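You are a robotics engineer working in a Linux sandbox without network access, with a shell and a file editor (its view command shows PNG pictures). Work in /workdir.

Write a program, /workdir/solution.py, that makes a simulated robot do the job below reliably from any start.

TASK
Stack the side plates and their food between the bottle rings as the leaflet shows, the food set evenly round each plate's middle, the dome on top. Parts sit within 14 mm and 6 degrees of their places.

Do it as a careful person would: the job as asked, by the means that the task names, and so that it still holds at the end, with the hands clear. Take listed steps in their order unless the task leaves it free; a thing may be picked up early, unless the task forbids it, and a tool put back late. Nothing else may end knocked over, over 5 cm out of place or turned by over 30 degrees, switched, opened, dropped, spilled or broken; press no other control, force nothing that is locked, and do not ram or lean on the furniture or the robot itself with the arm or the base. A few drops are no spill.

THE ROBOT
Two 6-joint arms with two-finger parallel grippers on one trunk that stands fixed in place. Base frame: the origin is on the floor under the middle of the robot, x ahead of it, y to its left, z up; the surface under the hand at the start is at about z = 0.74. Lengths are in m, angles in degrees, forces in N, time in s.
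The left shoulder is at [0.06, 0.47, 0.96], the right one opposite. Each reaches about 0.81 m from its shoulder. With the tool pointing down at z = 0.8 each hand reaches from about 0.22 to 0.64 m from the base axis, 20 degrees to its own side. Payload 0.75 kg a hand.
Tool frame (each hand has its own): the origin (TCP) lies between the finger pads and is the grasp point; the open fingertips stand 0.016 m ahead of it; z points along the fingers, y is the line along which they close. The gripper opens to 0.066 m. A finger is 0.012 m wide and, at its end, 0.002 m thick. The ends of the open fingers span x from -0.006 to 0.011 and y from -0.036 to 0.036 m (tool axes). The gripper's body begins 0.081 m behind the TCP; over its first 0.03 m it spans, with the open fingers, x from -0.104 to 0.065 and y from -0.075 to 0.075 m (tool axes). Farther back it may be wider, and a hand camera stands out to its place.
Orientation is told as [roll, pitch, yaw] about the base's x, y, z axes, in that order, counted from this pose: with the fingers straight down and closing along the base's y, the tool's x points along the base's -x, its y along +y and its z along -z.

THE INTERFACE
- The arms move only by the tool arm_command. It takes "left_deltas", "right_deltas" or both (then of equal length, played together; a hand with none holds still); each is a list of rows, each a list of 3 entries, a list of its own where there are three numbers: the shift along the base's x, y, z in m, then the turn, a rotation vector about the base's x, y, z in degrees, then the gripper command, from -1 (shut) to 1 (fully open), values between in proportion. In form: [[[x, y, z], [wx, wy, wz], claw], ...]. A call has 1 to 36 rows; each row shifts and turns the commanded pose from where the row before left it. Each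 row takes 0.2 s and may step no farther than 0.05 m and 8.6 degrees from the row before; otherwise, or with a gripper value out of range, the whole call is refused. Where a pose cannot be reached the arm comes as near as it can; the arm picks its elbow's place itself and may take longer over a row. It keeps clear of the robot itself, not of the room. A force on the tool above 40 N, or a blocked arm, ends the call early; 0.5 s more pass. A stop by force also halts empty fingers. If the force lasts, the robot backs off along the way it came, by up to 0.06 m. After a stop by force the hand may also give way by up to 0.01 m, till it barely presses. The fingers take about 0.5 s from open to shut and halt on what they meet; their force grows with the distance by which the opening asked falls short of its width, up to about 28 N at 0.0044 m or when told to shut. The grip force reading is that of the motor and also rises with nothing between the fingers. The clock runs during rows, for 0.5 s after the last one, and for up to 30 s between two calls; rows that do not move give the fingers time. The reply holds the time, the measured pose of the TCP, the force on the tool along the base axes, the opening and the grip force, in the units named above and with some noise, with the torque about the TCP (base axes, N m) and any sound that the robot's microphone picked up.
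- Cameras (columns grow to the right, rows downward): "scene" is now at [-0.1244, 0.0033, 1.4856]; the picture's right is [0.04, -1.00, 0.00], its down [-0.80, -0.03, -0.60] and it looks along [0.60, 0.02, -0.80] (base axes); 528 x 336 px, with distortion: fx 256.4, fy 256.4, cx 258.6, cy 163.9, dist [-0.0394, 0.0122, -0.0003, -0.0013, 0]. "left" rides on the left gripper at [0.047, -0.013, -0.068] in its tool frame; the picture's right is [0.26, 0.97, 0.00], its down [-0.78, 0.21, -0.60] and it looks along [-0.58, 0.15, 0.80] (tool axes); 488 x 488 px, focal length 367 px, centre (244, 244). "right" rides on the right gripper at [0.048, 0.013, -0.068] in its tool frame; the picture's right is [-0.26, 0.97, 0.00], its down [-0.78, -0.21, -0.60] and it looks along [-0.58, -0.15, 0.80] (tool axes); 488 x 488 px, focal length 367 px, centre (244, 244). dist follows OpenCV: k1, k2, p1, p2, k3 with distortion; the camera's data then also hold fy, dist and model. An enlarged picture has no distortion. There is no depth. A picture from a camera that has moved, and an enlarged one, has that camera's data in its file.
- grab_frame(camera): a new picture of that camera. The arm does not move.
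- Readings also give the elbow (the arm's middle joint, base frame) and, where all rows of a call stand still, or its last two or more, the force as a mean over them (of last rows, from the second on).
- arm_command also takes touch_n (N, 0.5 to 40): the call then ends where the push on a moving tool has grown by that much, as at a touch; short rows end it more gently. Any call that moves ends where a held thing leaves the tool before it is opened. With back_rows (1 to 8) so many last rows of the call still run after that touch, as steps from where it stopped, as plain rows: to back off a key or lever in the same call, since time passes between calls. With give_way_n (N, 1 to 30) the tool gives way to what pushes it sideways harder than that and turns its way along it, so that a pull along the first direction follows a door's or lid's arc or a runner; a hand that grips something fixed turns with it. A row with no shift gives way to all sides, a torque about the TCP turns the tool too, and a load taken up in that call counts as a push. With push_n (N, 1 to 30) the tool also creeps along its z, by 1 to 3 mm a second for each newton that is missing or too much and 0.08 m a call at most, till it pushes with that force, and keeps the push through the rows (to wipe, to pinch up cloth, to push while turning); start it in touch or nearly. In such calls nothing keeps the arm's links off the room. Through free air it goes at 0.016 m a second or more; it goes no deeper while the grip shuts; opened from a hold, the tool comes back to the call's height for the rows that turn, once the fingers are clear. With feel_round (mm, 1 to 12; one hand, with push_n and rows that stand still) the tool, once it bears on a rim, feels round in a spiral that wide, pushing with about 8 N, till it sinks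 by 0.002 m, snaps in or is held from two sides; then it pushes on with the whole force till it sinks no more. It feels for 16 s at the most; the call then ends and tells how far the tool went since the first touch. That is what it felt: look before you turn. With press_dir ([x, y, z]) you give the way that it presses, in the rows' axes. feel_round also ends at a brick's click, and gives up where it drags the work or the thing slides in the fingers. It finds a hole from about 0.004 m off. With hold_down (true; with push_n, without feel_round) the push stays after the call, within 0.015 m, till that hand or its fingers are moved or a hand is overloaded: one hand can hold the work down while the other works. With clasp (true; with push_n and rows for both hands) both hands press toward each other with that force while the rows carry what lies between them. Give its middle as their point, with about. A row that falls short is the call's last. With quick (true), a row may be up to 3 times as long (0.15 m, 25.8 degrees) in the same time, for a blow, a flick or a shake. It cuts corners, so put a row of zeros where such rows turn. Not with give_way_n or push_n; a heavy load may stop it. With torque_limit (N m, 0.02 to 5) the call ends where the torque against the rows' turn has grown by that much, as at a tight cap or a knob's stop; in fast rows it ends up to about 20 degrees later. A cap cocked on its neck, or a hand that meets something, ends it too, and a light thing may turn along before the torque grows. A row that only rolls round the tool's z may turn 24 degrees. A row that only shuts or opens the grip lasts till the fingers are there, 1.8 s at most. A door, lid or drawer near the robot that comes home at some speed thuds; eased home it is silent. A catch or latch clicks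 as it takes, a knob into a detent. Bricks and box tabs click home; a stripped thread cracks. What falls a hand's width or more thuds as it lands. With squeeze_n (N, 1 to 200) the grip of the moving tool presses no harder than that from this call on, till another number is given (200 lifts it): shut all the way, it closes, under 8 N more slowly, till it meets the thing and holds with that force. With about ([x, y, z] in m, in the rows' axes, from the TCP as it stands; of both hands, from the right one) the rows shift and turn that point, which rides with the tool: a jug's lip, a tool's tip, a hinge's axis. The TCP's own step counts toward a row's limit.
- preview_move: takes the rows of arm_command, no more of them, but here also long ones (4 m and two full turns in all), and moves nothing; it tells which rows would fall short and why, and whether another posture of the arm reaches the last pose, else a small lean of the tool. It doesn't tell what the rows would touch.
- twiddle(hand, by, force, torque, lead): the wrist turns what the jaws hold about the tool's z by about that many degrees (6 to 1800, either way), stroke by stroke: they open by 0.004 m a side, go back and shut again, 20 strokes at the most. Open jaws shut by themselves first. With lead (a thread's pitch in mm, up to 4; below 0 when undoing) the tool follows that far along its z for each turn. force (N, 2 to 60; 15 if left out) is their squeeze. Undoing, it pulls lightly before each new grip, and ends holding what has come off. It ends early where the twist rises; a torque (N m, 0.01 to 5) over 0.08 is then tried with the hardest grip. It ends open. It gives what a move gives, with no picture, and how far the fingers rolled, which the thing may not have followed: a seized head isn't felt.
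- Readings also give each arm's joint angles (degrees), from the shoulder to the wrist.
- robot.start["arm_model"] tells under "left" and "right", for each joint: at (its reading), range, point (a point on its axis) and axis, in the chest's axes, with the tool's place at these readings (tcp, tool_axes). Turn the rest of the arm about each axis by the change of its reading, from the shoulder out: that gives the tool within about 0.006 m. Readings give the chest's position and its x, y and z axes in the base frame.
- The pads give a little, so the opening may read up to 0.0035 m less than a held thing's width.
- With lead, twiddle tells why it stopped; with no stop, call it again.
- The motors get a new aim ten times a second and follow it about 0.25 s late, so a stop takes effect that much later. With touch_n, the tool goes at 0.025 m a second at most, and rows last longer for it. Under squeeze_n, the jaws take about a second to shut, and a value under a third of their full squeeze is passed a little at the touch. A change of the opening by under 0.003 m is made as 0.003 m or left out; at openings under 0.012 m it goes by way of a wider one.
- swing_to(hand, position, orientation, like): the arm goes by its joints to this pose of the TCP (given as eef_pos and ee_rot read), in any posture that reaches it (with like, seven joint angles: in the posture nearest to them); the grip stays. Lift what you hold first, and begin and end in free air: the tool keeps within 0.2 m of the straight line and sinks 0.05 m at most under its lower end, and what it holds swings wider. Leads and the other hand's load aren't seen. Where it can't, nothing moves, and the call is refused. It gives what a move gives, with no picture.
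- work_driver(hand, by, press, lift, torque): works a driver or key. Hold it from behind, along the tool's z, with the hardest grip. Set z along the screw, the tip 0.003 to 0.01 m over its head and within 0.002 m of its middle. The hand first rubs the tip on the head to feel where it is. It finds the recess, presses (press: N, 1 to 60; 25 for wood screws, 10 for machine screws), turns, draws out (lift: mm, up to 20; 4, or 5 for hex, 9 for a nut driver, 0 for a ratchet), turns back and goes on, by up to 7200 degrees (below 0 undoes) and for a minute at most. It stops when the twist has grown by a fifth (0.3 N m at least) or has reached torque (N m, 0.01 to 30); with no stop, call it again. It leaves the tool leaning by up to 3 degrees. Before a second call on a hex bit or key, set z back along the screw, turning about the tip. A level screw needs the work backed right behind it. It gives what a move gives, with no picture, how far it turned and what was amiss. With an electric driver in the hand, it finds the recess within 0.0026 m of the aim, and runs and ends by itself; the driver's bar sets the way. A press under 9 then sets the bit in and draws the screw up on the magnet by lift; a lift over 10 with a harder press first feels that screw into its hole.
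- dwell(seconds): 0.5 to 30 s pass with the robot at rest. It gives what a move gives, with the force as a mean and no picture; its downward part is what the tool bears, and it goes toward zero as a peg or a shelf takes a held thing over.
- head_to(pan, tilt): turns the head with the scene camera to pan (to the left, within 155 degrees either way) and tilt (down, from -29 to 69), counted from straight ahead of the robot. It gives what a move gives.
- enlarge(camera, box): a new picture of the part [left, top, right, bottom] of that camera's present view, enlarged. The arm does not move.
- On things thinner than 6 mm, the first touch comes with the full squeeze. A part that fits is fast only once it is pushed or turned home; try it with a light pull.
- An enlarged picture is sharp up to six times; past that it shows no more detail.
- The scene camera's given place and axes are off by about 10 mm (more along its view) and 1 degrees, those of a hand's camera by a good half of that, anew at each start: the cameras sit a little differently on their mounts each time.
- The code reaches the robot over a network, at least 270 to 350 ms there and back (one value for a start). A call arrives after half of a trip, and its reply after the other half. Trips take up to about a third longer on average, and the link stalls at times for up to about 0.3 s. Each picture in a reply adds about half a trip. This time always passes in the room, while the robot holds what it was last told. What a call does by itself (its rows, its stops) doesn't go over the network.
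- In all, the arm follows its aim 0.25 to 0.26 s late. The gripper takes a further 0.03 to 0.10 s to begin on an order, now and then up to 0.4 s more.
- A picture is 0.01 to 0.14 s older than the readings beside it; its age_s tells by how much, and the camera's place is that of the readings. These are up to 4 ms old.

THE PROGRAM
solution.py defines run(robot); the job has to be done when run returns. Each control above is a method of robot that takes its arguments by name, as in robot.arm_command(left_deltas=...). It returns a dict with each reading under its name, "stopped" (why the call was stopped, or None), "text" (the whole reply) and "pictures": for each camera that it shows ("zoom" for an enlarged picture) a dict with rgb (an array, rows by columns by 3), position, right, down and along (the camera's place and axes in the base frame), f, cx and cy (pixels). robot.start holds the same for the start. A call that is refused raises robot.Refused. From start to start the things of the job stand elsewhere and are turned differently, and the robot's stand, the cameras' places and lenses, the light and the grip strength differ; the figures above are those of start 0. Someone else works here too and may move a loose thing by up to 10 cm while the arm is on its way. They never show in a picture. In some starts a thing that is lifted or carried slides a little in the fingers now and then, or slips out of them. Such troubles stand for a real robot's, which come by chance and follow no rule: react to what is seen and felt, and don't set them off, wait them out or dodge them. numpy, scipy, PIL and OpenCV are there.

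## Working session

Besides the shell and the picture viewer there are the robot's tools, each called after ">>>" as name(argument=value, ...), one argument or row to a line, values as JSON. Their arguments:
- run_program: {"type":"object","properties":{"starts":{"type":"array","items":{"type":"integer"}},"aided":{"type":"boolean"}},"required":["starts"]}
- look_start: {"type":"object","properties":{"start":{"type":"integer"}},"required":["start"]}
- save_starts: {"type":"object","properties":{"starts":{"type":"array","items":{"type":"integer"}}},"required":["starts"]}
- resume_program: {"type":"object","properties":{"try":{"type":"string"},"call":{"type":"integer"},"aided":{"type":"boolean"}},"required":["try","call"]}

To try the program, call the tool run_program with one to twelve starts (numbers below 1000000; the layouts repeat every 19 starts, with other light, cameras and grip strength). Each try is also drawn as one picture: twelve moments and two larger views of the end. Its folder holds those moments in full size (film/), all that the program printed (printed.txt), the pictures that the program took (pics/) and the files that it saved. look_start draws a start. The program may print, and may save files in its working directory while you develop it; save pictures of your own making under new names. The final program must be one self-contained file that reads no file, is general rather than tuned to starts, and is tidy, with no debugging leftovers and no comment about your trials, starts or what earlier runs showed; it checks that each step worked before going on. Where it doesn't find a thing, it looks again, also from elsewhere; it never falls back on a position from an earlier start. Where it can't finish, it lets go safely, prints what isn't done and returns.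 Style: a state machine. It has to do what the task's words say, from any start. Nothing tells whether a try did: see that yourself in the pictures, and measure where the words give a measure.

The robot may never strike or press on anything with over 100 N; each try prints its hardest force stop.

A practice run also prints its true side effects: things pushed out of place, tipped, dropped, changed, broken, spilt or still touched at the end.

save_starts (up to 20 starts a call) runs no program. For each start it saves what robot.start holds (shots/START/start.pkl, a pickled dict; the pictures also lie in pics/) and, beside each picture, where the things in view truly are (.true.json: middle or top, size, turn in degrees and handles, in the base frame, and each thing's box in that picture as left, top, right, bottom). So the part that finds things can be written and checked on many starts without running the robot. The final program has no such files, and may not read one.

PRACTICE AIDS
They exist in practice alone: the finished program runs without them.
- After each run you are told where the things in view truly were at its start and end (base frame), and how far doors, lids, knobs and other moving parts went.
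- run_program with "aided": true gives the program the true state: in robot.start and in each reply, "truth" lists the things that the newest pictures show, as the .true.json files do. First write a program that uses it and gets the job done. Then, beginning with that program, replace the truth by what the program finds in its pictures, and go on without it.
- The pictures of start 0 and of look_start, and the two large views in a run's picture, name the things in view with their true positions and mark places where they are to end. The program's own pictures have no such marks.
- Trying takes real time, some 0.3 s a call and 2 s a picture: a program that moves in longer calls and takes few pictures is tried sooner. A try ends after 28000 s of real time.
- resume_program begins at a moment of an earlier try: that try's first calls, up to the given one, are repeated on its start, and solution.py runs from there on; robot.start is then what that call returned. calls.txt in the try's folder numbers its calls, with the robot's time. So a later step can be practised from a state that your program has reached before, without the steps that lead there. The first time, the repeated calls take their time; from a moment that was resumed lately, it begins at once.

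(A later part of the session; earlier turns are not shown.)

```bash
cd /workdir && cat src/p6* src/p7*
```

```text
# ---------------------------------------------------------------- moving and looking

class Mishap(Exception):
    """A step did not go as planned; the message says how."""


ROWS_PER_CALL = 36
BRISK, STEADY, SLOW = 0.028, 0.018, 0.008
PLAY_REVERSAL = 0.3 * DEG
HAND_SKIN = np.vstack([loft([block[0] * [1, 0.02, 1]] + block, 10 * MM) for block in GRIPPER_BODY])
FINGER_SKIN = np.vstack([loft(FINGERTIP, 3 * MM), loft(FINGER_ROOT, 7 * MM)])


def tool_skin(opening):
    return np.vstack([HAND_SKIN] + both_fingers(FINGER_SKIN, opening))


def raised(tools, height):
    tools = tools.copy()
    tools[..., 2, 3] += height
    return tools


def backed(tool, length):
    return tool @ pose(-length * Z)


def within_limits(joints):
    return ((joints > JOINT_LOW - 3 * DEG) & (joints < JOINT_HIGH + 3 * DEG)).all(-1)


def line(start, end):
    twist = twist_between(start, end)
    return np.array([nudged(start, share * twist) for share in np.linspace(0, 1, 9)])


def in_reach(arm, tools):
    """The tool poses, drawn toward the shoulder as far as the arm needs to reach them."""
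    wrist = tools[:, :3, 3] - WRIST_TO_TCP * tools[:, :3, 2] - arm.shoulder
    most = np.sqrt(np.maximum(0.599 ** 2 - wrist[:, 2] ** 2, 0.01))
    excess = np.maximum(np.linalg.norm(wrist[:, :2], axis=1) - most, 0)
    tools = tools.copy()
    tools[:, :2, 3] -= unit(wrist[:, :2]) * excess[:, None]
    return tools


def swing(arm, goal, bulge):
    """Tool poses from here to the goal, round the shoulder, tipping the tool no more than needed."""
    start, share = arm.tool, np.linspace(0, 1, 41)
    change = arm.joints_for(goal) - arm.joints
    spin = change[0] - change[5]
    whole = goal[:3, :3] @ start[:3, :3].T
    spin += wrapped(np.arctan2(whole[1, 0] - whole[0, 1], whole[0, 0] + whole[1, 1]) - spin)
    tip = Rotation.from_matrix(rotation(-spin * Z) @ whole).as_rotvec()
    wrists = np.array([backed(tool, WRIST_TO_TCP)[:3, 3] - arm.shoulder for tool in (start, goal)])
    radius, bearing, height = (np.interp(share, [0, 1], ends) for ends in (
        np.hypot(wrists[:, 0], wrists[:, 1]), np.arctan2(wrists[:, 1], wrists[:, 0]), wrists[:, 2]))
    radius += bulge * np.sin(np.pi * share)
    wrists = arm.shoulder + np.c_[radius * np.cos(bearing), radius * np.sin(bearing), height]
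    return np.array([backed(pose(wrist, rotation(s * spin * Z) @ rotation(s * tip) @ start[:3, :3]),
                            -WRIST_TO_TCP) for wrist, s in zip(wrists, share)])


def arch(arm, level, ground, skin, margin):
    """The poses lifted as far as these points of the tool's frame need, and a price for it.

    The first poses may be too near to a wall, as long as they come no nearer.
    """
    run = np.r_[0, np.cumsum(np.linalg.norm(np.diff(level[:, :3, 3], axis=0), axis=1) + 2 * MM)]
    tools, lift = in_reach(arm, level), np.zeros(len(level))
    for _ in range(3):
        points = apply(tools, skin)
        heights = ground.height(points, margin)
        walled = (heights == WALL).sum(1)
        leaving = np.logical_and.accumulate((walled > 0) & (walled < 1.1 * walled[0] + 3))
        heights[(heights == WALL) & leaving[:, None]] = TABLE_Z
        need = lift + max(margin, 15 * MM) - (points[..., 2] - heights).min(1)
        lift = np.maximum(lift, (need - 0.8 * np.abs(run[:, None] - run)).max(1))
        tools = in_reach(arm, raised(level, np.minimum(lift, 0.3)))
    return tools, lift.mean() + 0.02 * leaving.sum() if lift.max() < 0.3 else np.inf


def route(arm, goal, ground, skin, margins=(24 * MM, 12 * MM, 4 * MM)):
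    """A low path to the goal on which these points of the tool's frame clear the ground."""
    if not within_limits(arm.joints_for(goal)):
        return None
    ways = [(0.2 * abs(bulge), swing(arm, goal, bulge)) for bulge in (0, -0.06, 0.06, -0.13)]
    by_joints = np.linspace(arm.joints, arm.joints_for(goal), 41)
    ways.append((0.3, np.array([arm.tool_at(joints) for joints in by_joints])))
    for margin in margins:
        options = []
        for surcharge, way in ways:
            tools, price = arch(arm, way, ground, skin, margin)
            path = np.vstack([line(arm.tool, tools[0]), tools, line(tools[-1], goal)])
            joints = arm.joints_for(path)
            if (np.isfinite(price) and within_limits(joints[9:]).all()
                    and np.abs(np.diff(joints, axis=0)).max() < 30 * DEG):
                options.append((price + surcharge, path))
        if options:
            return min(options, key=lambda option: option[0])[1]
    return None


class Body:
    """The robot's controls, in terms of true poses."""

    def __init__(self, robot):
        self.robot = robot
        self.head = Head()
        self.arms = [Arm('left', 1), Arm('right', -1)]
        self.overview = None
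        self.calibrated = False
        self.read(robot.start)
        for arm in self.arms:
            arm.aim = arm.reading(arm.joints)
            arm.mount = inverse(arm.aim) @ camera_pose(robot.start['pictures'][arm.name])

    def read(self, reply):
        for arm in self.arms:
            axes = Rotation.from_euler('xyz', reply[arm.name + '_ee_rot'], degrees=True)
            rounded = np.delete(reply[arm.name + '_joint angles'], 2) * DEG
            arm.joints = rounded * [-arm.side, 1, 1, -arm.side, 1, -arm.side]
            arm.refine(pose(reply[arm.name + '_eef_pos'], axes.as_matrix() @ DOWN))
            arm.opening = reply[arm.name + '_width']
        return reply

    def send(self, arm, aims, **options):
        """Commands these poses row by row, and then a row of rest."""
        rows = []
        for aim in aims:
            twist = twist_between(arm.aim, aim)
            count = 1 + int(max(np.linalg.norm(twist[:3]) / 0.045, np.linalg.norm(twist[3:]) / (8 * DEG)))
            rows += [[(twist[:3] / count).tolist(), (twist[3:] / count / DEG).tolist(), arm.claw]] * count
            arm.aim = aim
        rows.append([[0, 0, 0], [0, 0, 0], arm.claw])
        for part in np.array_split(np.arange(len(rows)), -(-len(rows) // ROWS_PER_CALL)):
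            deltas = {arm.name + '_deltas': [rows[index] for index in part]}
            reply = self.read(self.robot.arm_command(**deltas, **options))
            if reply['stopped']:
                arm.aim, arm.play, arm.in_step = arm.reading(arm.joints), np.zeros(6), False
                raise Mishap(reply['stopped'])

    def take_step(self, arm):
        """Sets the commanded pose outright: the rows only tell how it changes. For free air."""
        joints = arm.joints * [-arm.side, 1, 1, -arm.side, 1, -arm.side]
        arm.aim, arm.play, arm.sag = arm.reading(arm.joints), np.zeros(6), np.zeros(6)
        angles = Rotation.from_matrix(arm.aim[:3, :3] @ DOWN).as_euler('xyz', degrees=True)
        self.read(self.robot.swing_to(hand=arm.name, position=arm.aim[:3, 3].tolist(),
                                      orientation=angles.tolist(),
                                      like=np.insert(joints / DEG, 2, 0).tolist()))
        arm.in_step = True

    def follow(self, arm, tools, pace, free=True):
        """Moves through true tool poses, making up for the joints' play and sag.

        `pace` is the longest step of a row. The sag is learnt anew from moves that end `free`.
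        """
        path = np.vstack([arm.joints, arm.joints_for(tools)[1:]])
        if not np.isfinite(path).all():
            raise Mishap(f'a pose is out of the {arm.name} hand\'s reach')
        steps = np.maximum(np.linalg.norm(np.diff(tools[:, :3, 3], axis=0), axis=1) / pace,
                           np.abs(np.diff(path, axis=0)).max(1) / (4 * pace))
        run = np.r_[0, np.cumsum(steps + 1e-6)]
        share = np.linspace(0, 1, int(1.5 * run[-1]) + 2)
        path = np.column_stack([np.interp(share ** 2 * (3 - 2 * share) * run[-1], run, joint)
                                for joint in path.T])
        commands = []
        for before, joints in zip(path[:-1], path[1:]):
            arm.play = np.clip(arm.play + 2 * (joints - before) / PLAY_REVERSAL, -1, 1)
            commands.append(joints + arm.sag + arm.play * JOINT_PLAY)
        self.send(arm, [arm.reading(joints) for joints in commands])
        if free:
            arm.sag = np.clip(arm.sag + path[-1] - arm.joints, -4 * DEG, 4 * DEG)

    def slide(self, arm, goal, pace=SLOW, free=True):
        self.follow(arm, line(arm.tool, goal), pace, free)

    def travel(self, arm, goal, ground, load=np.zeros((0, 3)), pace=BRISK, **options):
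        """Goes to a pose over the ground; `load` holds the points of a thing in the tool's frame."""
        path = route(arm, goal, ground, np.vstack([tool_skin(arm.opening), load]), **options)
        if path is None:
            raise Mishap(f'the {arm.name} hand has no clear path')
        self.follow(arm, path, pace)

    def tour(self, arm, tools, ground, **options):
        """The hand camera's views from those of these poses to which a wide path leads."""
        for tool in tools:
            path = route(arm, tool, ground, tool_skin(arm.opening), (0.06, 0.035))
            if path is not None:
                self.follow(arm, path, BRISK)
                yield self.hand_view(arm, **options)

    def settle(self, arm, goal, tolerance):
        """Closes in on a pose in free air."""
        for attempt in range(5):
            if deviation(arm.tool, goal) > tolerance * (1 + attempt / 5):
                self.slide(arm, goal)

    def descend(self, arm, goal):
        """Goes down to a pose among things, without bearing hard on one that it may meet."""
        sag, pressed = arm.sag, 0.0
        for attempt in range(5):
            self.slide(arm, goal)
            short = arm.tool[2, 3] - goal[2, 3]
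            pressed += short
            if pressed > 7 * MM:
                arm.sag = sag
                if short > 7 * MM:
                    raise Mishap(f'something is in the way of the {arm.name} hand')
                return
            if deviation(arm.tool, goal) < 1.2 * MM * (1 + attempt / 4):
                return

    def grip(self, arm, opening, **options):
        arm.claw = float(np.clip(2 * opening / FULL_OPENING - 1, -1, 1))
        self.send(arm, [arm.aim], **options)

    def hide_arms(self, view, margin):
        for arm in self.arms:
            for block in arm.blocks()[4:8] if arm is view.rig else arm.blocks():
                view.cover(view.clear, block, 0, margin)
        return view

    def hand_view(self, arm, margin=3):
        picture = self.robot.grab_frame(camera=arm.name)['pictures'][arm.name]
        arm.refine(camera_pose(picture) @ inverse(arm.mount))
        return self.hide_arms(View(picture, arm, arm.joints), margin)

    def enlarged(self, box):
        reply = self.robot.enlarge(camera='scene', box=[int(edge) for edge in box])
        return reply['pictures']['zoom']

    def face_table(self, pan, tilt_down):
        """Turns the head, and takes a picture of all that it sees."""
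        self.robot.head_to(pan=pan, tilt=tilt_down)
        rows, columns = self.robot.start['pictures']['scene']['rgb'].shape[:2]
        self.overview = self.enlarged([0, 0, columns, rows])

    def scene_picture(self, points):
        """An enlarged picture of the scene camera round these points."""
        whole = View(self.overview, self.head)
        size = np.array(whole.clear.shape[::-1])
        pixels = whole.project(points)
        low, high = pixels.min(0).clip(0, size), pixels.max(0).clip(0, size)
        half = min(0.5, max(1 / 12, ((high - low + 16) / size).max() / 2)) * size
        middle = np.clip((low + high) / 2, half, size - half)
        return self.enlarged(np.r_[middle - half, middle + half])

    def scene_view(self, points):
        return self.hide_arms(View(self.scene_picture(points), self.head), 3)


# ---------------------------------------------------------------- calibration

LANDMARKS = PLATES + [RING, DOME]
VIEW_SLACK = np.r_[[0.5 * MM] * 3, [0.07 * DEG] * 3]
ROUGH_SLACK = np.r_[[2 * MM] * 3, [0.3 * DEG] * 3]
DRAW = np.random.default_rng(0)


def looking_at(arm, point, distance_off, axes):
    """The tool pose with these axes at which the hand's camera looks at the point."""
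    return pose(point - axes @ (arm.mount @ [0, 0, distance_off, 1])[:3], axes)


def lookouts(arm, points, ground, count):
    """Safe tool poses, at assorted turns and leans, that each look down at one of these points."""
    tools = np.array([
        looking_at(arm, points[DRAW.integers(len(points))], DRAW.uniform(0.24, 0.4),
                   rotation(np.r_[DRAW.uniform(-30, 30, 2), 0] * DEG)
                   @ rotation(DRAW.uniform(-np.pi, np.pi) * Z) @ DOWN) for _ in range(count)])
    joints = arm.joints_for(tools)
    room = np.minimum(joints - JOINT_LOW, JOINT_HIGH - joints).min(1)
    tools = tools[(room > 10 * DEG) & (tools[:, 0, 3] > 0.25) & (tools[:, 1, 3] * arm.side > -0.1)
                  & ((tools @ arm.mount)[:, 2, 2] < -0.6)]
    return tools[ground.gap(apply(tools, tool_skin(FULL_OPENING)[::3]), 0.07) > 0.06]


def vantages(arm, point, ground, count):
    """Tool poses that look at a point: from above first, then from sides as unlike as can be."""
    tools = lookouts(arm, [point], ground, 600)
    ways = (tools @ arm.mount)[:, :3, 2]
    chosen = list(ways[:, 2].argsort()[:1])
    while len(chosen) < min(count, len(tools)):
        chosen.append((ways @ ways[chosen].T).max(1).argmin())
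    return tools[chosen]


def telling_poses(arm, tools, count):
    """Of these poses, those that together tell most about the arm, in an order of short moves."""
    joints = arm.joints_for(tools)
    gains = []
    for angles in joints:
        slope = arm.slope(angles, arm.mount)
        camera = (arm.tool_at(angles) @ arm.mount)[:3, 3]
        slope = np.linalg.solve(twist_about(camera), slope) / VIEW_SLACK[:, None]
        gains.append(slope.T @ slope)
    known, chosen = np.diag(Arm.SPREAD ** -2.0), []
    for _ in range(min(count, len(tools))):
        worth = np.linalg.slogdet(known + np.array(gains))[1]
        worth[chosen] = -np.inf
        chosen.append(worth.argmax())
        known = known + gains[chosen[-1]]
    return tools[sorted(chosen, key=lambda index: joints[index, 5] - joints[index, 0])]


def align(view, things, reach):
    """Finds a hand camera's pose from the things in its picture; gives those that fit there."""
    near = [thing for thing in things if view.sees(thing.skin(20)).mean() > 0.15]
    if not near:
        return []
    axes = view.camera[:3, :3].T
    shifts = square_grid(reach, 2.5 * MM, axes[0], axes[1])
    guesses = []
    for roll, ahead in itertools.product(span(6 * DEG, 2 * DEG), (-0.015, 0, 0.015)):
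        view.offset = np.r_[ahead * axes[2], roll * axes[2]]
        view.refresh()
        scores = sweep(view, [(thing.shape, thing.pose) for thing in near], shifts, 5 * MM)
        guesses.append((scores.max(), view.offset - np.r_[shifts[scores.argmax()], 0, 0, 0]))
    view.offset = max(guesses, key=lambda guess: guess[0])[1]
    view.refresh()
    adjust([(view, thing) for thing in near], {view: np.r_[[0.03] * 3, [0.1] * 3]}, 6 * MM)
    scores = {thing: agreement([view], thing)[0] for thing in near}
    return [thing for thing in near if scores[thing] > 0.45 and max(scores.values()) > 0.65]


def calibrate_arm(body, arm, landmarks, ground):
    """Looks at the large things from many sides; gives the (view, thing) pairs that fit."""
    tools = lookouts(arm, [thing.centre for thing in landmarks], ground, 3000)
    pairs, views = [], []
    for view in body.tour(arm, telling_poses(arm, tools, 11), ground, margin=12):
        seen = align(view, landmarks, 0.09 if len(views) < 4 else 0.05)
        if seen:
            views.append(view)
            pairs += [(view, thing) for thing in seen]
            adjust(pairs, {arm: Arm.SPREAD, **dict.fromkeys(views, 2 * ROUGH_SLACK)}, 3 * MM)
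        view.cache.clear()
    return pairs


def sight_fingers(arm, views):
    """A (view, thing) pair in the tool's frame, in which only the open fingers stay dark."""
    view, fingers = copy.copy(views[0]), Thing(FINGERS, np.eye(4))
    view.rgb = np.percentile([other.rgb for other in views], 75, axis=0).astype(np.uint8)
    view.clear = np.ones_like(view.clear)
    view.told, view.joints, view.offset, view.cache = arm.mount, None, np.zeros(6), {}
    view.refresh()
    adjust([(view, fingers)], {view: np.r_[[6 * MM] * 3, [0.2 * DEG] * 3]}, 8 * MM)
    return view, fingers


def adjust_all(body, pairs, leniency):
    """Fits both arms, the scene camera and the things at once, to the pictures that agree."""
    free = {body.head: Head.SPREAD, **dict.fromkeys(body.arms, Arm.SPREAD),
            **{thing: LEVEL for _, thing in pairs}}

    def refit(slack, widest):
        """Gives how far the worst view lies from where its arm's model puts it, and that view."""
        views = [view for view, _ in pairs if view.rig is not body.head]
        adjust(pairs, {**free, **dict.fromkeys(views, slack)}, widest)
        return max(((np.linalg.norm(view.offset / ROUGH_SLACK), view) for view in views),
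                   key=lambda entry: entry[0])

    while True:
        sights = {arm: list(dict.fromkeys(view for view, _ in pairs if view.rig is arm))
                  for arm in body.arms}
        if min(map(len, sights.values())) < 7:
            raise Mishap('too few pictures of a hand fit the things on the table')
        misfit, worst = refit(ROUGH_SLACK, 4 * MM)
        if misfit < 2.2 * leniency:
            break
        pairs = [(view, thing) for view, thing in pairs if view is not worst]
    fingers = [sight_fingers(arm, views) for arm, views in sights.items()]
    pairs = pairs + fingers
    refit(ROUGH_SLACK, 4 * MM)
    if (refit(VIEW_SLACK, 2 * MM)[0] > 1.3 * leniency
            or min(agreement([view], thing)[0] for view, thing in fingers) * leniency < 0.7):
        raise Mishap('the cameras do not agree')
```

```bash
cd /workdir && cat src/p8*
```

```text
# ---------------------------------------------------------------- planning grasps

PAD = np.array([2.6, 0, 7.7]) * MM
LEANS = (0, 12, -12, 23, -23, 33, -33)
PICK_SPARES = {16 * MM: 0.0, 10 * MM: 1.0, 6 * MM: 3.0}
RELEASE_SPARES = {12 * MM: 0.0, 8 * MM: 0.3, 5 * MM: 1.0}
HOVER = 0.05
RELAY_COST = 2.5
PLATE_WALL = 3.8 * MM
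DROOP = 2.7 * DEG / MM
SEATED = np.r_[0.4 * MM, 0.3 * MM, 0.3 * MM, 0.2 * DEG, 0.5 * DEG, 0.4 * DEG]
PINCHED = np.r_[1 * MM, 0.3 * MM, 1.5 * MM, 1.5 * DEG, 1.5 * DEG, 0.6 * DEG]
SLIDING = np.r_[2 * MM, 0.3 * MM, 2 * MM, 0.2 * DEG, 4 * DEG, 0.6 * DEG]


class Handling:
    """How a kind of thing is held: tool poses in its frame, and the turns that leave it alike.

    A grip is (fingertips' middle in mm, yaw of the closing line from y, roll, width in mm, cost).
    """

    def __init__(self, grips, squeeze, pace, turns, rolls=(0,), leans=LEANS):
        holds, widths, costs = [], [], []
        for (tips, yaw, roll, width, cost), lean, flip in itertools.product(grips, leans, (0, np.pi)):
            lean *= DEG
            upright = pose(np.array(tips) * MM, rotation(yaw * DEG * Z) @ DOWN) @ turn(roll * DEG * X)
            pad = backed(upright, 8 * MM * abs(np.cos(lean)) + 6 * MM * abs(np.sin(lean)))
            holds.append(pad @ turn(lean * Y) @ turn(flip * Z) @ pose(-PAD))
            widths.append(width * MM)
            costs.append(cost + (lean / (30 * DEG)) ** 2)
        self.holds, self.widths, self.costs = np.array(holds), np.array(widths), np.array(costs)
        self.squeeze, self.pace = squeeze, pace
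        alike = list(itertools.product(np.arange(turns) * 2 * np.pi / turns, np.array(rolls) * DEG))
        self.alike = np.array([turn(yaw * Z) @ turn(roll * X) for yaw, roll in alike])
        self.alike_costs = np.array([(roll / (30 * DEG)) ** 2 for _, roll in alike])


HANDLING = {
    **dict.fromkeys(PLATES, Handling([((0, 87.2, -4.2), 0, 25, 3.8, 0), ((0, 88.5, -1.5), 0, 25, 3.8, 3)],
                                     200, STEADY, 36, leans=(0,))),
    RING: Handling([((0, 64.3, 6), 0, 0, 2, 0)], 200, BRISK, 4),
    DOME: Handling([((0, 0, 37), yaw, 0, 41, 0) for yaw in range(0, 90, 15)], 14, STEADY, 4),
    APPLE: Handling([((0, -0.5, -10.5), 0, 6, 28, 0), ((0, 0, -6), 0, 10, 27, 2.5),
                     ((0, -5, -11), 90, 0, 56, 4)], 6, BRISK, 1),
    BROWNIE: Handling([((0, 0, z), yaw, 0, width, cost) for yaw, width in ((90, 45), (0, 34))
                       for z, cost in ((-6, 0), (0, 1))], 3.5, BRISK, 2),
    PEPPER: Handling([((6, 0, z), 0, 0, 27, cost) for z, cost in ((-6.5, 0), (-2.5, 1.5))],
                     6, BRISK, 1, rolls=(0, 15, -15, 30, -30)),
}
RIGHTING = {
    APPLE: Handling([((0, -8, -16.5), 90, 0, 56, 0)], 6, BRISK, 1, leans=(81, -81, 124, -124)),
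    BROWNIE: Handling([((0, 0, -8), 90, 0, 45, 0), ((0, 0, -8), 0, 0, 34, 0)], 3.5, BRISK, 2,
                      leans=(58, -58, 90, -90)),
}


def handling_of(thing):
    return (RIGHTING if is_toppled(thing) else HANDLING)[thing.shape]


@dataclass
class Transfer:
    """One thing's way from where it lies to a goal, in one hand."""
    cost: float
    arm: Arm
    thing: Thing
    start: np.ndarray
    hold: np.ndarray
    width: float
    opening: float
    goal: np.ndarray
    droop: float = 0.0
    rescues: int = 0

    def is_held(self):
        return 0.6 * self.width - 0.3 * MM < self.arm.opening < self.width + 7 * MM

    def allow_for_droop(self):
        """A plate that sags in the grip pries the fingers open."""
        droop = DROOP * max(self.arm.opening - PLATE_WALL, 0)
        spin = (self.droop - droop) * np.sign(inverse(self.hold)[1, 3]) * X
        self.hold, self.droop = self.hold @ pose(PAD) @ turn(spin) @ pose(-PAD), droop

    def load(self):
        """Points of the held thing in the tool's frame."""
        return apply(inverse(self.hold), self.thing.shape.skin[::3])


def fit_in_hand(shape, tool, hold, squash, views):
    """The pose of a held thing: near that of its hold, unless it has plainly slid in the fingers.

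    `squash` is the share of its width that the thing keeps in the grip.
    """
    pad, gripped = tool @ pose(PAD), pose(-PAD) @ inverse(hold)
    squeezed = inverse(gripped) @ np.diag([1, squash, 1, 1]) @ gripped
    if shape in PLATES:
        return fitted(shape, pad @ gripped, views, PINCHED, 7 * MM, pad).pose
    best = fitted(shape, pad @ gripped @ squeezed, views, SEATED, 4 * MM, pad)
    bar = max(best.score + 0.15, 0.65)
    for along, down, swing in itertools.product((0, -0.008, 0.008), (0, 0.008), (0, -15, 15)):
        if bar < 0.9:
            start = pad @ pose(along * X + down * Z) @ turn(swing * DEG * Y) @ gripped @ squeezed
            fit = fitted(shape, start, views, SLIDING, 5 * MM, pad)
            if fit.score > bar and fit.visible > 0.3:
                best, bar = fit, fit.score
    return best.pose @ inverse(squeezed)


def strain(arm, tools):
    """How awkward each tool pose, and the way off it, is for the arm; infinite out of reach."""
    cost = (np.arccos(np.clip(-tools[:, 2, 2], -1, 1)) / (30 * DEG)) ** 2
    for poses in (tools, raised(tools, 0.04), backed(tools, HOVER)):
        joints = arm.joints_for(poses)
        room = np.minimum(joints - JOINT_LOW, JOINT_HIGH - joints)
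        cost += np.where(room > 0, np.exp(-np.abs(room) / (8 * DEG)), np.inf).sum(1)
    for failed in arm.failed_grasps:
        cost += 2 * (np.abs((tools - failed) * [0.1, 0.1, 0.1, 1]).max((1, 2)) < 0.012)
    return cost


def crowding(tools, openings, ground):
    """How closely the hand is hemmed in at each pose and opening; infinite where it collides."""
    hand = apply(tools, np.vstack([HAND_SKIN, HAND_SKIN[::3] - HOVER * Z]))
    outward = tools[:, None, :3, 1] * openings[:, None, None] / 2
    fingers = np.hstack([apply(tools, FINGER_SKIN * [1, side, 1]) + side * outward for side in (1, -1)])
    cost = np.zeros(len(tools))
    for margin, price in ((0, np.inf), (2 * MM, 3.0), (4 * MM, 1.0), (8 * MM, 0.4)):
        gap = np.minimum(ground.gap(fingers, margin), ground.gap(hand, 12 * MM + 3 * margin) - 5 * MM)
        cost[gap < 0] += price
    return cost


def rate_holds(arm, handling, frame, ground, spares, holds=None, widths=None):
    """For each hold on a thing at this pose: its least cost, the thing's pose and the opening."""
    if holds is None:
        holds, widths = handling.holds, handling.widths
    frames = frame @ handling.alike
    tools = (frames[:, None] @ holds).reshape(-1, 4, 4)
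    cost = strain(arm, tools) + np.repeat(handling.alike_costs, len(holds))
    cost += 0.1 * np.nan_to_num(np.abs(arm.joints_for(tools) - arm.joints).max(1))
    openings = np.minimum(np.add.outer(list(spares), np.tile(widths, len(frames))), FULL_OPENING)
    cost = np.add.outer(list(spares.values()), cost)
    for row, opening in zip(cost, openings):
        reached = np.isfinite(row)
        row[reached] += crowding(tools[reached], opening[reached], ground)
    cost, openings = cost.reshape(-1, len(holds)), openings.reshape(-1, len(holds))
    best, each = cost.argmin(0), np.arange(len(holds))
    return cost[best, each], frames[best % len(frames)], openings[best, each]


def plan_transfer(arm, thing, goal, ground, picks=None):
    """The best way for this arm to take the thing straight to the goal."""
    handling = handling_of(thing)
    cost, starts, openings = picks or rate_holds(arm, handling, thing.pose, ground, PICK_SPARES)
    cost = cost + handling.costs + rate_holds(arm, handling, goal, ground, RELEASE_SPARES)[0]
    best = cost.argmin()
    return Transfer(cost[best], arm, thing, starts[best], handling.holds[best],
                    handling.widths[best], openings[best], goal)


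def room_on_table(ground):
    """For each cell of the map, how far the bare table reaches round it."""
    bare = (np.abs(ground.grown[0] - TABLE_Z) < MM).astype(np.uint8)
    near_edge = cv2.dilate((ground.grown[0] == FLOOR).astype(np.uint8), np.ones((35, 35), np.uint8))
    return cv2.distanceTransform(bare & (1 - near_edge), cv2.DIST_L2, 5) * CELL


def free_spots(shape, ground, keep_clear, shoulders, topple=0 * X):
    """Poses on the bare table, well away from the points to keep clear, near these shoulders."""
    places = cell_centres()[::4, ::4]
    room = room_on_table(ground)[::4, ::4] - shape.radius
    for point in keep_clear:
        room = np.minimum(room, np.linalg.norm(places - point[:2], axis=-1) - 0.13 - shape.radius)
    cost = 0.7 * np.maximum(0.035 - room, 0) + np.max(
        [np.abs(np.linalg.norm(places - shoulder[:2], axis=-1) - 0.45) for shoulder in shoulders], 0)
    cost[room < 8 * MM] = np.inf
    spots = []
    while len(spots) < 6 and np.isfinite(cost.min()):
        spots.append(places[np.unravel_index(cost.argmin(), cost.shape)])
        cost[np.linalg.norm(places - spots[-1], axis=-1) < 0.04] = np.inf
    return [laid(shape, spot, rotation(yaw * Z) @ rotation(topple), TABLE_Z) for spot in spots
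            for yaw in turns_of(shape, 45 * DEG if shape in FOOD else 30 * DEG)]


def cheapest(plans):
    return min((plan for plan in plans if plan and np.isfinite(plan.cost)),
               key=lambda plan: plan.cost, default=None)


def plan_move(arms, thing, goal, ground, keep_clear):
    """The best first transfer toward the goal: straight, or by way of a free spot on the table.

    Without a goal the thing is only set aside.
    """
    handling, topple = handling_of(thing), topple_of(thing.shape, thing.pose)
    picks = {arm: rate_holds(arm, handling, thing.pose, ground, PICK_SPARES) for arm in arms}
    plans, ends, pairs = [], dict.fromkeys(arms, np.zeros(1)), zip(arms, arms)
    if goal is not None:
        plans = [plan_transfer(arm, thing, goal, ground, picks[arm]) for arm in arms]
        ends = {arm: rate_holds(arm, handling, goal, ground, RELEASE_SPARES)[0] + handling.costs
                + RELAY_COST for arm in arms}
        pairs = itertools.product(arms, arms)
    for first, second in pairs:
        least = (picks[first][0] + handling.costs).min() + ends[second].min()
        if least >= min([plan.cost for plan in plans] + [np.inf]):
            continue
        shoulders = [first.shoulder, second.shoulder]
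        for spot in free_spots(thing.shape, ground, keep_clear, shoulders, topple):
            plans.append(plan_transfer(first, thing, spot, ground, picks[first]))
            if goal is not None and np.isfinite(plans[-1].cost):
                onward = rate_holds(second, handling, spot, ground, PICK_SPARES)[0] + ends[second]
                plans[-1].cost += onward.min()
    return cheapest(plans)


def plan_righting(arms, thing, ground, keep_clear):
    """The best first transfer toward tipping a toppled piece so far that it drops flat."""
    plans, lean = [], 0.3 * topple_of(thing.shape, thing.pose)
    for arm in arms:
        spots = free_spots(thing.shape, ground, keep_clear, [arm.shoulder], lean)
        spots.sort(key=lambda spot: rate_holds(arm, handling_of(thing), spot, ground,
                                               RELEASE_SPARES)[0].min())
        plans += [plan_move(arms, thing, spot, ground, keep_clear) for spot in spots[:2]]
    return cheapest(plans)


def choose_site(arms, things, table):
    """Where to build: well within one arm's reach, with room all round, and near the food."""
    places = cell_centres()[::4, ::4]
    others = [thing for thing in things if thing.shape is not NAVY]
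    food = np.array([thing.centre[:2] for thing in things if thing.shape in FOOD])
    room = room_on_table(table.bearing(others))[::4, ::4] - NAVY.radius
    wall = cv2.distanceTransform((table.grown[0] < WALL).astype(np.uint8), cv2.DIST_L2, 5)[::4, ::4] * CELL
    to_food = np.linalg.norm(places[..., None, :] - food, axis=-1)
    reach = np.min([np.linalg.norm(places - arm.shoulder[:2], axis=-1) for arm in arms], 0)
    cost = (to_food.mean(-1) + (np.maximum(0.06 - room, 0) / 0.04) ** 2
            + (np.maximum(0.19 - wall, 0) / 0.05) ** 2
            + (np.maximum(0.23 - to_food.min(-1), 0) / 0.05) ** 2
            + (np.maximum(np.abs(reach - 0.44) - 0.04, 0) / 0.05) ** 2)
    cost[(room < 8 * MM) | (reach > 0.56)] = np.inf
    if not np.isfinite(cost.min()):
        return next(thing.centre[:2] for thing in things if thing.shape is NAVY)
    return places[np.unravel_index(cost.argmin(), cost.shape)]
```

```bash
cd /workdir && cat src/p9*
```

```text
# ---------------------------------------------------------------- the job

RING_HEIGHT = 0.06
STOREY = PLATE_FLOOR + RING_HEIGHT
PLACE_TOLERANCE, TURN_TOLERANCE = 14 * MM, 6 * DEG
MOST_MOVES, MOST_TRIES, MOST_INSPECTIONS, MOST_SEARCHES, MOST_MISHAPS = 70, 10, 60, 4, 25
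STRAY_REACH = 0.12
DROPS = {0: 0.0, 2 * MM: 2.0, 4 * MM: 5.0, 7 * MM: 9.0}


@dataclass(eq=False)
class Place:
    """A place in the leaflet's stack: `radius` and `bearing` count from its plate's middle."""
    shape: Shape
    storey: int
    radius: float = 0.0
    bearing: float = 0.0
    yaw: float = 0.0
    tries: int = 0
    filled: bool = False

    def goal(self, middle):
        support = TABLE_Z + self.storey * STOREY + PLATE_FLOOR * (self.shape not in PLATES)
        spot = middle[:2] + self.radius * np.array([np.cos(self.bearing), np.sin(self.bearing)])
        return level_pose(self.shape, spot, self.yaw, support)

    def misfit(self, thing, goal):
        """How far a thing is off this place, as a share of what the task allows."""
        off = distance(thing, Thing(self.shape, goal)) / PLACE_TOLERANCE
        turned = tilt(thing.pose) if self.shape is not PEPPER else 0
        if self.shape.symmetry:
            period = 2 * np.pi / self.shape.symmetry
            turned = np.hypot(turned, wrapped(heading(thing.pose) - self.yaw, period))
        return max(off / (3 if self.shape is NAVY else 1), turned / TURN_TOLERANCE)

    def allowance(self):
        """The misfit that is let pass: little at first, more where setting it right fails."""
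        return 0.9 if self.filled else min(0.4 + 0.1 * self.tries, 0.85)


def leaflet():
    def round_the_middle(shape, storey, radius, bearings, yaw):
        return [Place(shape, storey, radius, bearing * DEG, (bearing + yaw) * DEG)
                for bearing in bearings]

    return [Place(NAVY, 0), *round_the_middle(APPLE, 0, 0.030, (330, 90, 210), 90), Place(RING, 0),
            Place(BLUE, 1), *round_the_middle(BROWNIE, 1, 0.023, (0, 180), 90), Place(RING, 1),
            Place(PATTERNED, 2), *round_the_middle(PEPPER, 2, 0.021, (0, 180), -90), Place(DOME, 2)]


class State(enum.Enum):
    START = enum.auto()
    CALIBRATE = enum.auto()
    SURVEY = enum.auto()
    DECIDE = enum.auto()
    INSPECT = enum.auto()
    SEARCH = enum.auto()
    APPROACH = enum.auto()
    GRIP = enum.auto()
    LIFT = enum.auto()
    CARRY = enum.auto()
    SET_DOWN = enum.auto()
    CHECK = enum.auto()
    RECOVER = enum.auto()
    FINISH = enum.auto()
    DONE = enum.auto()


class Job:
    """The state machine. Each state is the method of its name, and gives the next state."""

    def __init__(self, robot):
        self.body = Body(robot)
        self.scene = Scene()
        self.places = leaflet()
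        self.site = None
        self.place = None
        self.move = None
        self.holding = False
        self.moves = self.inspections = self.searches = self.mishaps = 0
        self.trouble = None

    def run(self):
        state = State.START
        while state is not State.DONE:
            try:
                state = getattr(self, state.name.lower())()
            except (Mishap, self.body.robot.Refused) as mishap:
                print(f'{state.name.lower()}: {mishap}')
                self.mishaps += 1
                self.trouble = mishap
                state = State.DONE if state is State.FINISH else State.RECOVER

    # ---- shared steps

    def ground(self):
        if self.scene.table is None:
            return Ground(np.zeros(MAP_SHAPE, np.float32)).blanketed()
        return self.scene.ground(self.move.thing if self.holding else None)

    def park(self):
        for arm in self.body.arms:
            rest = pose([0.29, 0.36 * arm.side, 1.16], DOWN)
            if deviation(arm.tool, rest) > 0.04:
                self.body.travel(arm, rest, self.ground().blanketed(),
                                 margins=(0.05, 0.024, 0.012, 0.004))
            if not arm.in_step:
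                self.body.take_step(arm)
            if arm.claw < 1:
                self.body.grip(arm, FULL_OPENING)

    def table_view(self):
        tiles = [square_grid(0.25, 0.25, 1.15 * X, 0.9 * Y) + [0.53, y, TABLE_Z]
                 for y in (0.52, -0.52, 0)]
        if self.site is not None:
            tiles.append(circle(0.1, TABLE_Z) + np.r_[self.site, 0])
            tiles[-1][::2, 2] += 2.5 * STOREY
        pictures = [self.body.overview] + [self.body.scene_picture(tile) for tile in tiles]
        return self.body.hide_arms(top_view(pictures, self.body.head), 4)

    def first_look(self):
        """Forgets all, and finds the table and the things anew."""
        view = self.table_view()
        self.scene = Scene()
        self.scene.table = map_table(view)
        for thing in self.scene.discover(view):
            thing.doubtful = not is_sure(thing) or is_toppled(thing)
        self.scene.table = map_table(view, self.scene.things)
        return view

    def close_views(self, frame):
        """Views of the moved thing at this pose, from its hand's camera and from the head."""
        points = apply(frame, self.move.thing.shape.skin[::9])
        return [self.body.hand_view(self.move.arm), self.body.scene_view(points)]

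    def views_from_sides(self, arm, point, count):
        ground = self.ground().blanketed()
        return list(self.body.tour(arm, vantages(arm, point, ground, count), ground))

    def measure_hold(self):
        """Checks that the thing is still in the hand, and finds how it lies there."""
        move, shape = self.move, self.move.thing.shape
        views = self.close_views(move.arm.tool @ inverse(move.hold))
        if not move.is_held():
            raise Mishap(f'the {shape.name} is no longer between the fingers')
        if shape in PLATES:
            move.allow_for_droop()
        squash = move.arm.opening + MM / 2 if shape is BROWNIE else move.width
        move.thing.place(fit_in_hand(shape, move.arm.tool, move.hold, squash / move.width, views))
        move.hold = inverse(move.thing.pose) @ move.arm.tool

    def release_plan(self, goal):
        """The cost, tool pose and opening with which the thing, as it is held, is let go there."""
        move, ground, plans = self.move, self.ground(), []
        for drop, price in DROPS.items():
            cost, frames, openings = rate_holds(
                move.arm, HANDLING[move.thing.shape], raised(goal, drop), ground, RELEASE_SPARES,
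                move.hold[None], [move.width])
            plans.append((cost[0] + price, frames[0] @ move.hold, openings[0]))
        return min(plans, key=lambda plan: plan[0])

    def next_place(self):
        """The first place that is not filled, its goal pose, and the things that are stacked."""
        stacked, middle = [], self.site
        for _, group in itertools.groupby(self.places, lambda place: (place.shape, place.storey)):
            empty = []
            for place in group:
                goal = place.goal(self.site if place.shape in PLATES else middle)
                fitting = [thing for thing in self.scene.of(place.shape)
                           if place.misfit(thing, goal) < place.allowance()]
                place.filled = bool(fitting)
                stacked += fitting[:1]
                empty += [] if fitting else [(place, goal)]
            if empty:
                return *empty[0], stacked
            if place.shape in PLATES:
                middle = stacked[-1].centre
            if place.shape is NAVY:
                self.site = middle[:2]
        return None, None, stacked

    def tasks(self, goal, loose):
        """Lists of (thing, goal) to choose from, the more welcome list first.

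        What lies astray on the stack comes first, from the top down.
        """
        wanted = [thing for thing in loose if thing.shape is self.place.shape]
        strays = [thing for thing in loose if reach_toward(thing, self.site) < 0.08]
        if not strays or self.place.shape is NAVY:
            return [[(thing, goal) for thing in wanted]]
        tops = {thing: thing.skin()[:, 2].max() for thing in strays}
        upper = [thing for thing in strays if tops[thing] > max(tops.values()) - 0.01]
        room = apply(goal, self.place.shape.skin)
        fitting = [thing for thing in upper if thing in wanted
                   and self.scene.table.bearing(set(strays) - {thing}).gap(room, 0) > 0]
        return [[(thing, goal) for thing in fitting], [(thing, None) for thing in upper]]

    def best_move(self, tasks, without=(), keep_clear=()):
        """The best move of the first list that has one, as if the things `without` were gone."""
        scene, arms, keep_clear = self.scene, self.body.arms, [self.site, *keep_clear]
        for choice in tasks:
            plans = []
            for thing, goal in choice:
                if not any(bears(thing, other) for other in scene.besides(thing, *without)):
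                    ground = scene.ground(thing, *without)
                    plans.append(plan_righting(arms, thing, ground, keep_clear) if is_toppled(thing)
                                 else plan_move(arms, thing, goal, ground, keep_clear))
            if any(plans):
                return cheapest(plans)
        return None

    def clearing_move(self, tasks, loose):
        """A move that sets aside a thing for which none of the tasks can be done."""
        blocked = [thing for thing, _ in tasks[-1]]
        points = [thing.centre for thing in blocked] + [self.site]
        near = sorted((thing for thing in loose if thing not in blocked),
                      key=lambda thing: min(reach_toward(thing, point) for point in points))
        for count in range(1, min(len(near), 6) + 1):
            if self.best_move(tasks, near[:count]):
                return self.best_move([[(thing, None)] for thing in near[count - 1::-1]], (), points)
        return None

    def give_up(self, trouble):
        self.trouble = trouble
        return State.FINISH

    # ---- states

    def start(self):
        self.park()
        self.body.face_table(0, 48)
        return State.CALIBRATE

    def calibrate(self):
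        """Learns where the cameras and the hands truly are, from the large things on the table."""
        for rig in [self.body.head] + self.body.arms:
            rig.offset[:] = 0
        view = self.first_look()
        landmarks = [thing for thing in self.scene.things
                     if thing.shape in LANDMARKS and is_sure(thing)]
        if len(landmarks) < 3:
            raise Mishap('too few things show on the table')
        for thing in landmarks:
            thing.place(level_pose(thing.shape, thing.centre, heading(thing.pose), TABLE_Z))
        pairs = [(view, thing) for thing in landmarks]
        adjust(pairs, {self.body.head: Head.SPREAD, **dict.fromkeys(landmarks, LEVEL)}, 8 * MM)
        for arm in self.body.arms:
            pairs += calibrate_arm(self.body, arm, landmarks, self.ground())
            self.park()
        adjust_all(self.body, pairs, 1 + 0.1 * self.mishaps)
        self.body.calibrated = True
        self.first_look()
        return State.DECIDE

    def survey(self):
        """With the hands out of the way, checks what is believed and looks for what is missing."""
        self.park()
        view = self.table_view()
        self.scene.check(view)
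        for thing in self.scene.discover(view):
            thing.doubtful = thing.shape is not BOARD
        return State.DECIDE

    def decide(self):
        scene = self.scene
        self.move = None
        if scene.doubtful():
            return State.INSPECT
        if scene.lacking():
            return State.SEARCH
        if not self.places[0].filled:
            self.site = choose_site(self.body.arms, scene.things, scene.table)
        self.place, goal, stacked = self.next_place()
        if self.place is None:
            return State.FINISH
        if self.moves == MOST_MOVES or self.place.tries == MOST_TRIES:
            return self.give_up(f'the {self.place.shape.name} does not stay in its place')
        loose = scene.besides(*stacked, *scene.of(BOARD))
        tasks = self.tasks(goal, loose)
        self.move = self.best_move(tasks)
        if not self.move:
            for thing, _ in tasks[-1]:
                thing.doubtful = not thing.seen_close
            if scene.doubtful():
                return State.INSPECT
            self.move = self.clearing_move(tasks, loose)
        if not self.move:
            return self.give_up(f'no hand can bring the {self.place.shape.name} to its place')
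        self.moves += 1
        return State.APPROACH

    def inspect(self):
        """Looks from several sides at a thing that is in doubt, and for it round about."""
        scene = self.scene
        thing = min(scene.doubtful(), key=lambda thing: (thing.shape in FOOD, thing.centre[2]))
        self.inspections += 1
        if self.inspections > MOST_INSPECTIONS:
            return self.give_up(f'the {thing.shape.name} cannot be made out')
        views = [self.body.scene_view(thing.centre + circle(STRAY_REACH + thing.shape.radius, 0))]
        for arm in sorted(self.body.arms, key=lambda arm: -arm.side * thing.centre[1]):
            if len(views) < 3:
                views += self.views_from_sides(arm, thing.centre, 3)
                self.park()
        if thing.seen_close and not enough_shows(thing.shape, scene.shows(thing, views)):
            thing.doubtful = False
        elif not scene.measure(thing, views, STRAY_REACH):
            scene.things.remove(thing)
            scene.mirages.append(thing)
        return State.SURVEY

    def search(self):
        """Looks for what is missing with the hands' cameras, and then again with the head's."""
        scene = self.scene
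        self.searches += 1
        if self.searches > MOST_SEARCHES:
            return self.give_up('not found: ' + ', '.join(shape.name for shape in scene.lacking()))
        scene.mirages.clear()
        for arm in self.body.arms:
            for x, y in itertools.product((0.36, 0.58), (0.1, 0.35, 0.6)):
                point = np.array([x, y * arm.side, TABLE_Z])
                for view in self.views_from_sides(arm, point, 1) if scene.lacking() else []:
                    for thing in scene.discover(view):
                        thing.doubtful = True
                        if not is_sure(thing):
                            scene.things.remove(thing)
            self.park()
        return State.SURVEY

    def approach(self):
        """Hovers over the thing and looks, till it lies where the grasp was planned for."""
        body, scene, arm, thing = self.body, self.scene, self.move.arm, self.move.thing
        for _ in range(4):
            hover = backed(self.move.start @ self.move.hold, HOVER)
            body.travel(arm, hover, scene.ground())
            body.settle(arm, hover, 3 * MM)
            before = thing.pose
            if not scene.measure(thing, self.close_views(before)):
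                raise Mishap(f'the {thing.shape.name} is not where it was seen')
            change = twist_between(before, thing.pose)
            self.move.start = thing.pose @ inverse(before) @ self.move.start
            if np.linalg.norm(change[:3]) < 4 * MM and np.linalg.norm(change[3:]) < 6 * DEG:
                scene.check(self.table_view(), thing)
                if scene.doubtful():
                    self.move = None
                return State.GRIP if self.move else State.SURVEY
            plan = plan_transfer(arm, thing, self.move.goal, scene.ground(thing))
            if not np.isfinite(plan.cost):
                break
            self.move = plan
        raise Mishap(f'there is no sure grasp on the {thing.shape.name}')

    def grip(self):
        body, move, arm = self.body, self.move, self.move.arm
        grasp = move.start @ move.hold
        body.grip(arm, move.opening)
        body.settle(arm, backed(grasp, 0.035), 2 * MM)
        body.descend(arm, grasp)
        move.hold = inverse(move.start) @ arm.tool
        body.grip(arm, 0, squeeze_n=HANDLING[move.thing.shape].squeeze)
        if not move.is_held():
            raise Mishap(f'the fingers did not close on the {move.thing.shape.name}')
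        move.width = max(move.width, arm.opening)
        self.holding = True
        return State.LIFT

    def lift(self):
        arm = self.move.arm
        self.body.slide(arm, raised(arm.tool, 0.03))
        self.measure_hold()
        return State.CARRY

    def carry(self):
        """Brings the thing over its goal, and looks there how it lies in the hand."""
        body, move, arm = self.body, self.move, self.move.arm
        for _ in range(4):
            cost, tool, _ = self.release_plan(move.goal)
            if not np.isfinite(cost):
                break
            hover = raised(tool, 0.035)
            body.travel(arm, hover, self.ground(), move.load(), HANDLING[move.thing.shape].pace)
            body.settle(arm, hover, 2.5 * MM)
            self.measure_hold()
            cost, corrected, _ = self.release_plan(move.goal)
            change = twist_between(tool, corrected)
            if np.isfinite(cost) and np.abs(change / np.r_[[6 * MM] * 3, [5 * DEG] * 3]).max() < 1:
                return State.SET_DOWN
        raise Mishap(f'the {move.thing.shape.name} cannot be set down as it is held')

    def set_down(self):
        body, move, arm = self.body, self.move, self.move.arm
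        _, tool, opening = self.release_plan(move.goal)
        body.settle(arm, raised(tool, 0.028), 2.5 * MM)
        body.descend(arm, raised(tool, 5 * MM))
        body.slide(arm, raised(tool, -0.5 * MM), free=False)
        body.grip(arm, opening)
        self.holding = False
        self.place.tries += move.thing.shape is self.place.shape
        move.thing.place(arm.tool @ inverse(move.hold))
        move.thing.doubtful, move.thing.usual_misfit = True, 0.0
        body.slide(arm, backed(arm.tool, HOVER), free=False)
        return State.CHECK

    def check(self):
        """Measures where the thing, and all that lies by it, has come to rest."""
        scene, moved = self.scene, self.move.thing
        self.body.grip(self.move.arm, FULL_OPENING)
        views = self.close_views(moved.pose)
        scene.measure(moved, views)
        for thing in scene.besides(moved, *scene.of(BOARD)):
            if distance(thing, moved) < 0.08 and scene.shows(thing, views[:1]) > 0.8:
                scene.measure(thing, views)
        scene.mirages.clear()
        self.move = None
        return State.SURVEY

    def recover(self):
        """Gets the hand clear; what it still holds goes down on the nearest free spot."""
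        if self.mishaps > MOST_MISHAPS:
            return State.FINISH
        if self.holding and self.move.is_held() and self.move.rescues < 2:
            return self.rescue()
        self.let_go()
        return State.SURVEY if self.body.calibrated else State.START

    def rescue(self):
        move = self.move
        move.rescues += 1
        self.body.slide(move.arm, raised(move.arm.tool, 0.01), free=False)
        self.measure_hold()
        spots = free_spots(move.thing.shape, self.ground(), [self.site], [move.arm.shoulder])
        move.goal = min(spots + [move.start], key=lambda spot: self.release_plan(spot)[0])
        return State.CARRY

    def let_go(self):
        """Opens the hand, as low down as it can be, and draws it back."""
        move, self.move = self.move, None
        if move is None:
            return
        arm, thing = move.arm, move.thing
        arm.failed_grasps.append(move.start @ move.hold)
        if self.holding:
            self.holding = False
            ground, frame = self.scene.ground(thing), arm.tool @ inverse(move.hold)
            fall = np.clip(ground.gap(apply(frame, thing.shape.skin), 0), 0, frame[2, 3] - TABLE_Z)
            thing.place(raised(frame, -fall))
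            thing.doubtful = True
            if move.is_held():
                room = ground.gap(apply(arm.tool, tool_skin(arm.opening)), 2 * MM)
                self.body.slide(arm, raised(arm.tool, -max(min(fall, room) - 3 * MM, 0)), free=False)
        self.body.grip(arm, max(arm.opening, move.width + 12 * MM))
        self.body.slide(arm, backed(arm.tool, HOVER), free=False)

    def finish(self):
        left = [place.shape.name for place in self.places if not place.filled]
        if left:
            print(f'Not done ({self.trouble}). Still to be stacked: {", ".join(left)}.')
        else:
            print('The stack is complete.')
        self.let_go()
        self.park()
        return State.DONE


def run(robot):
    Job(robot).run()
```

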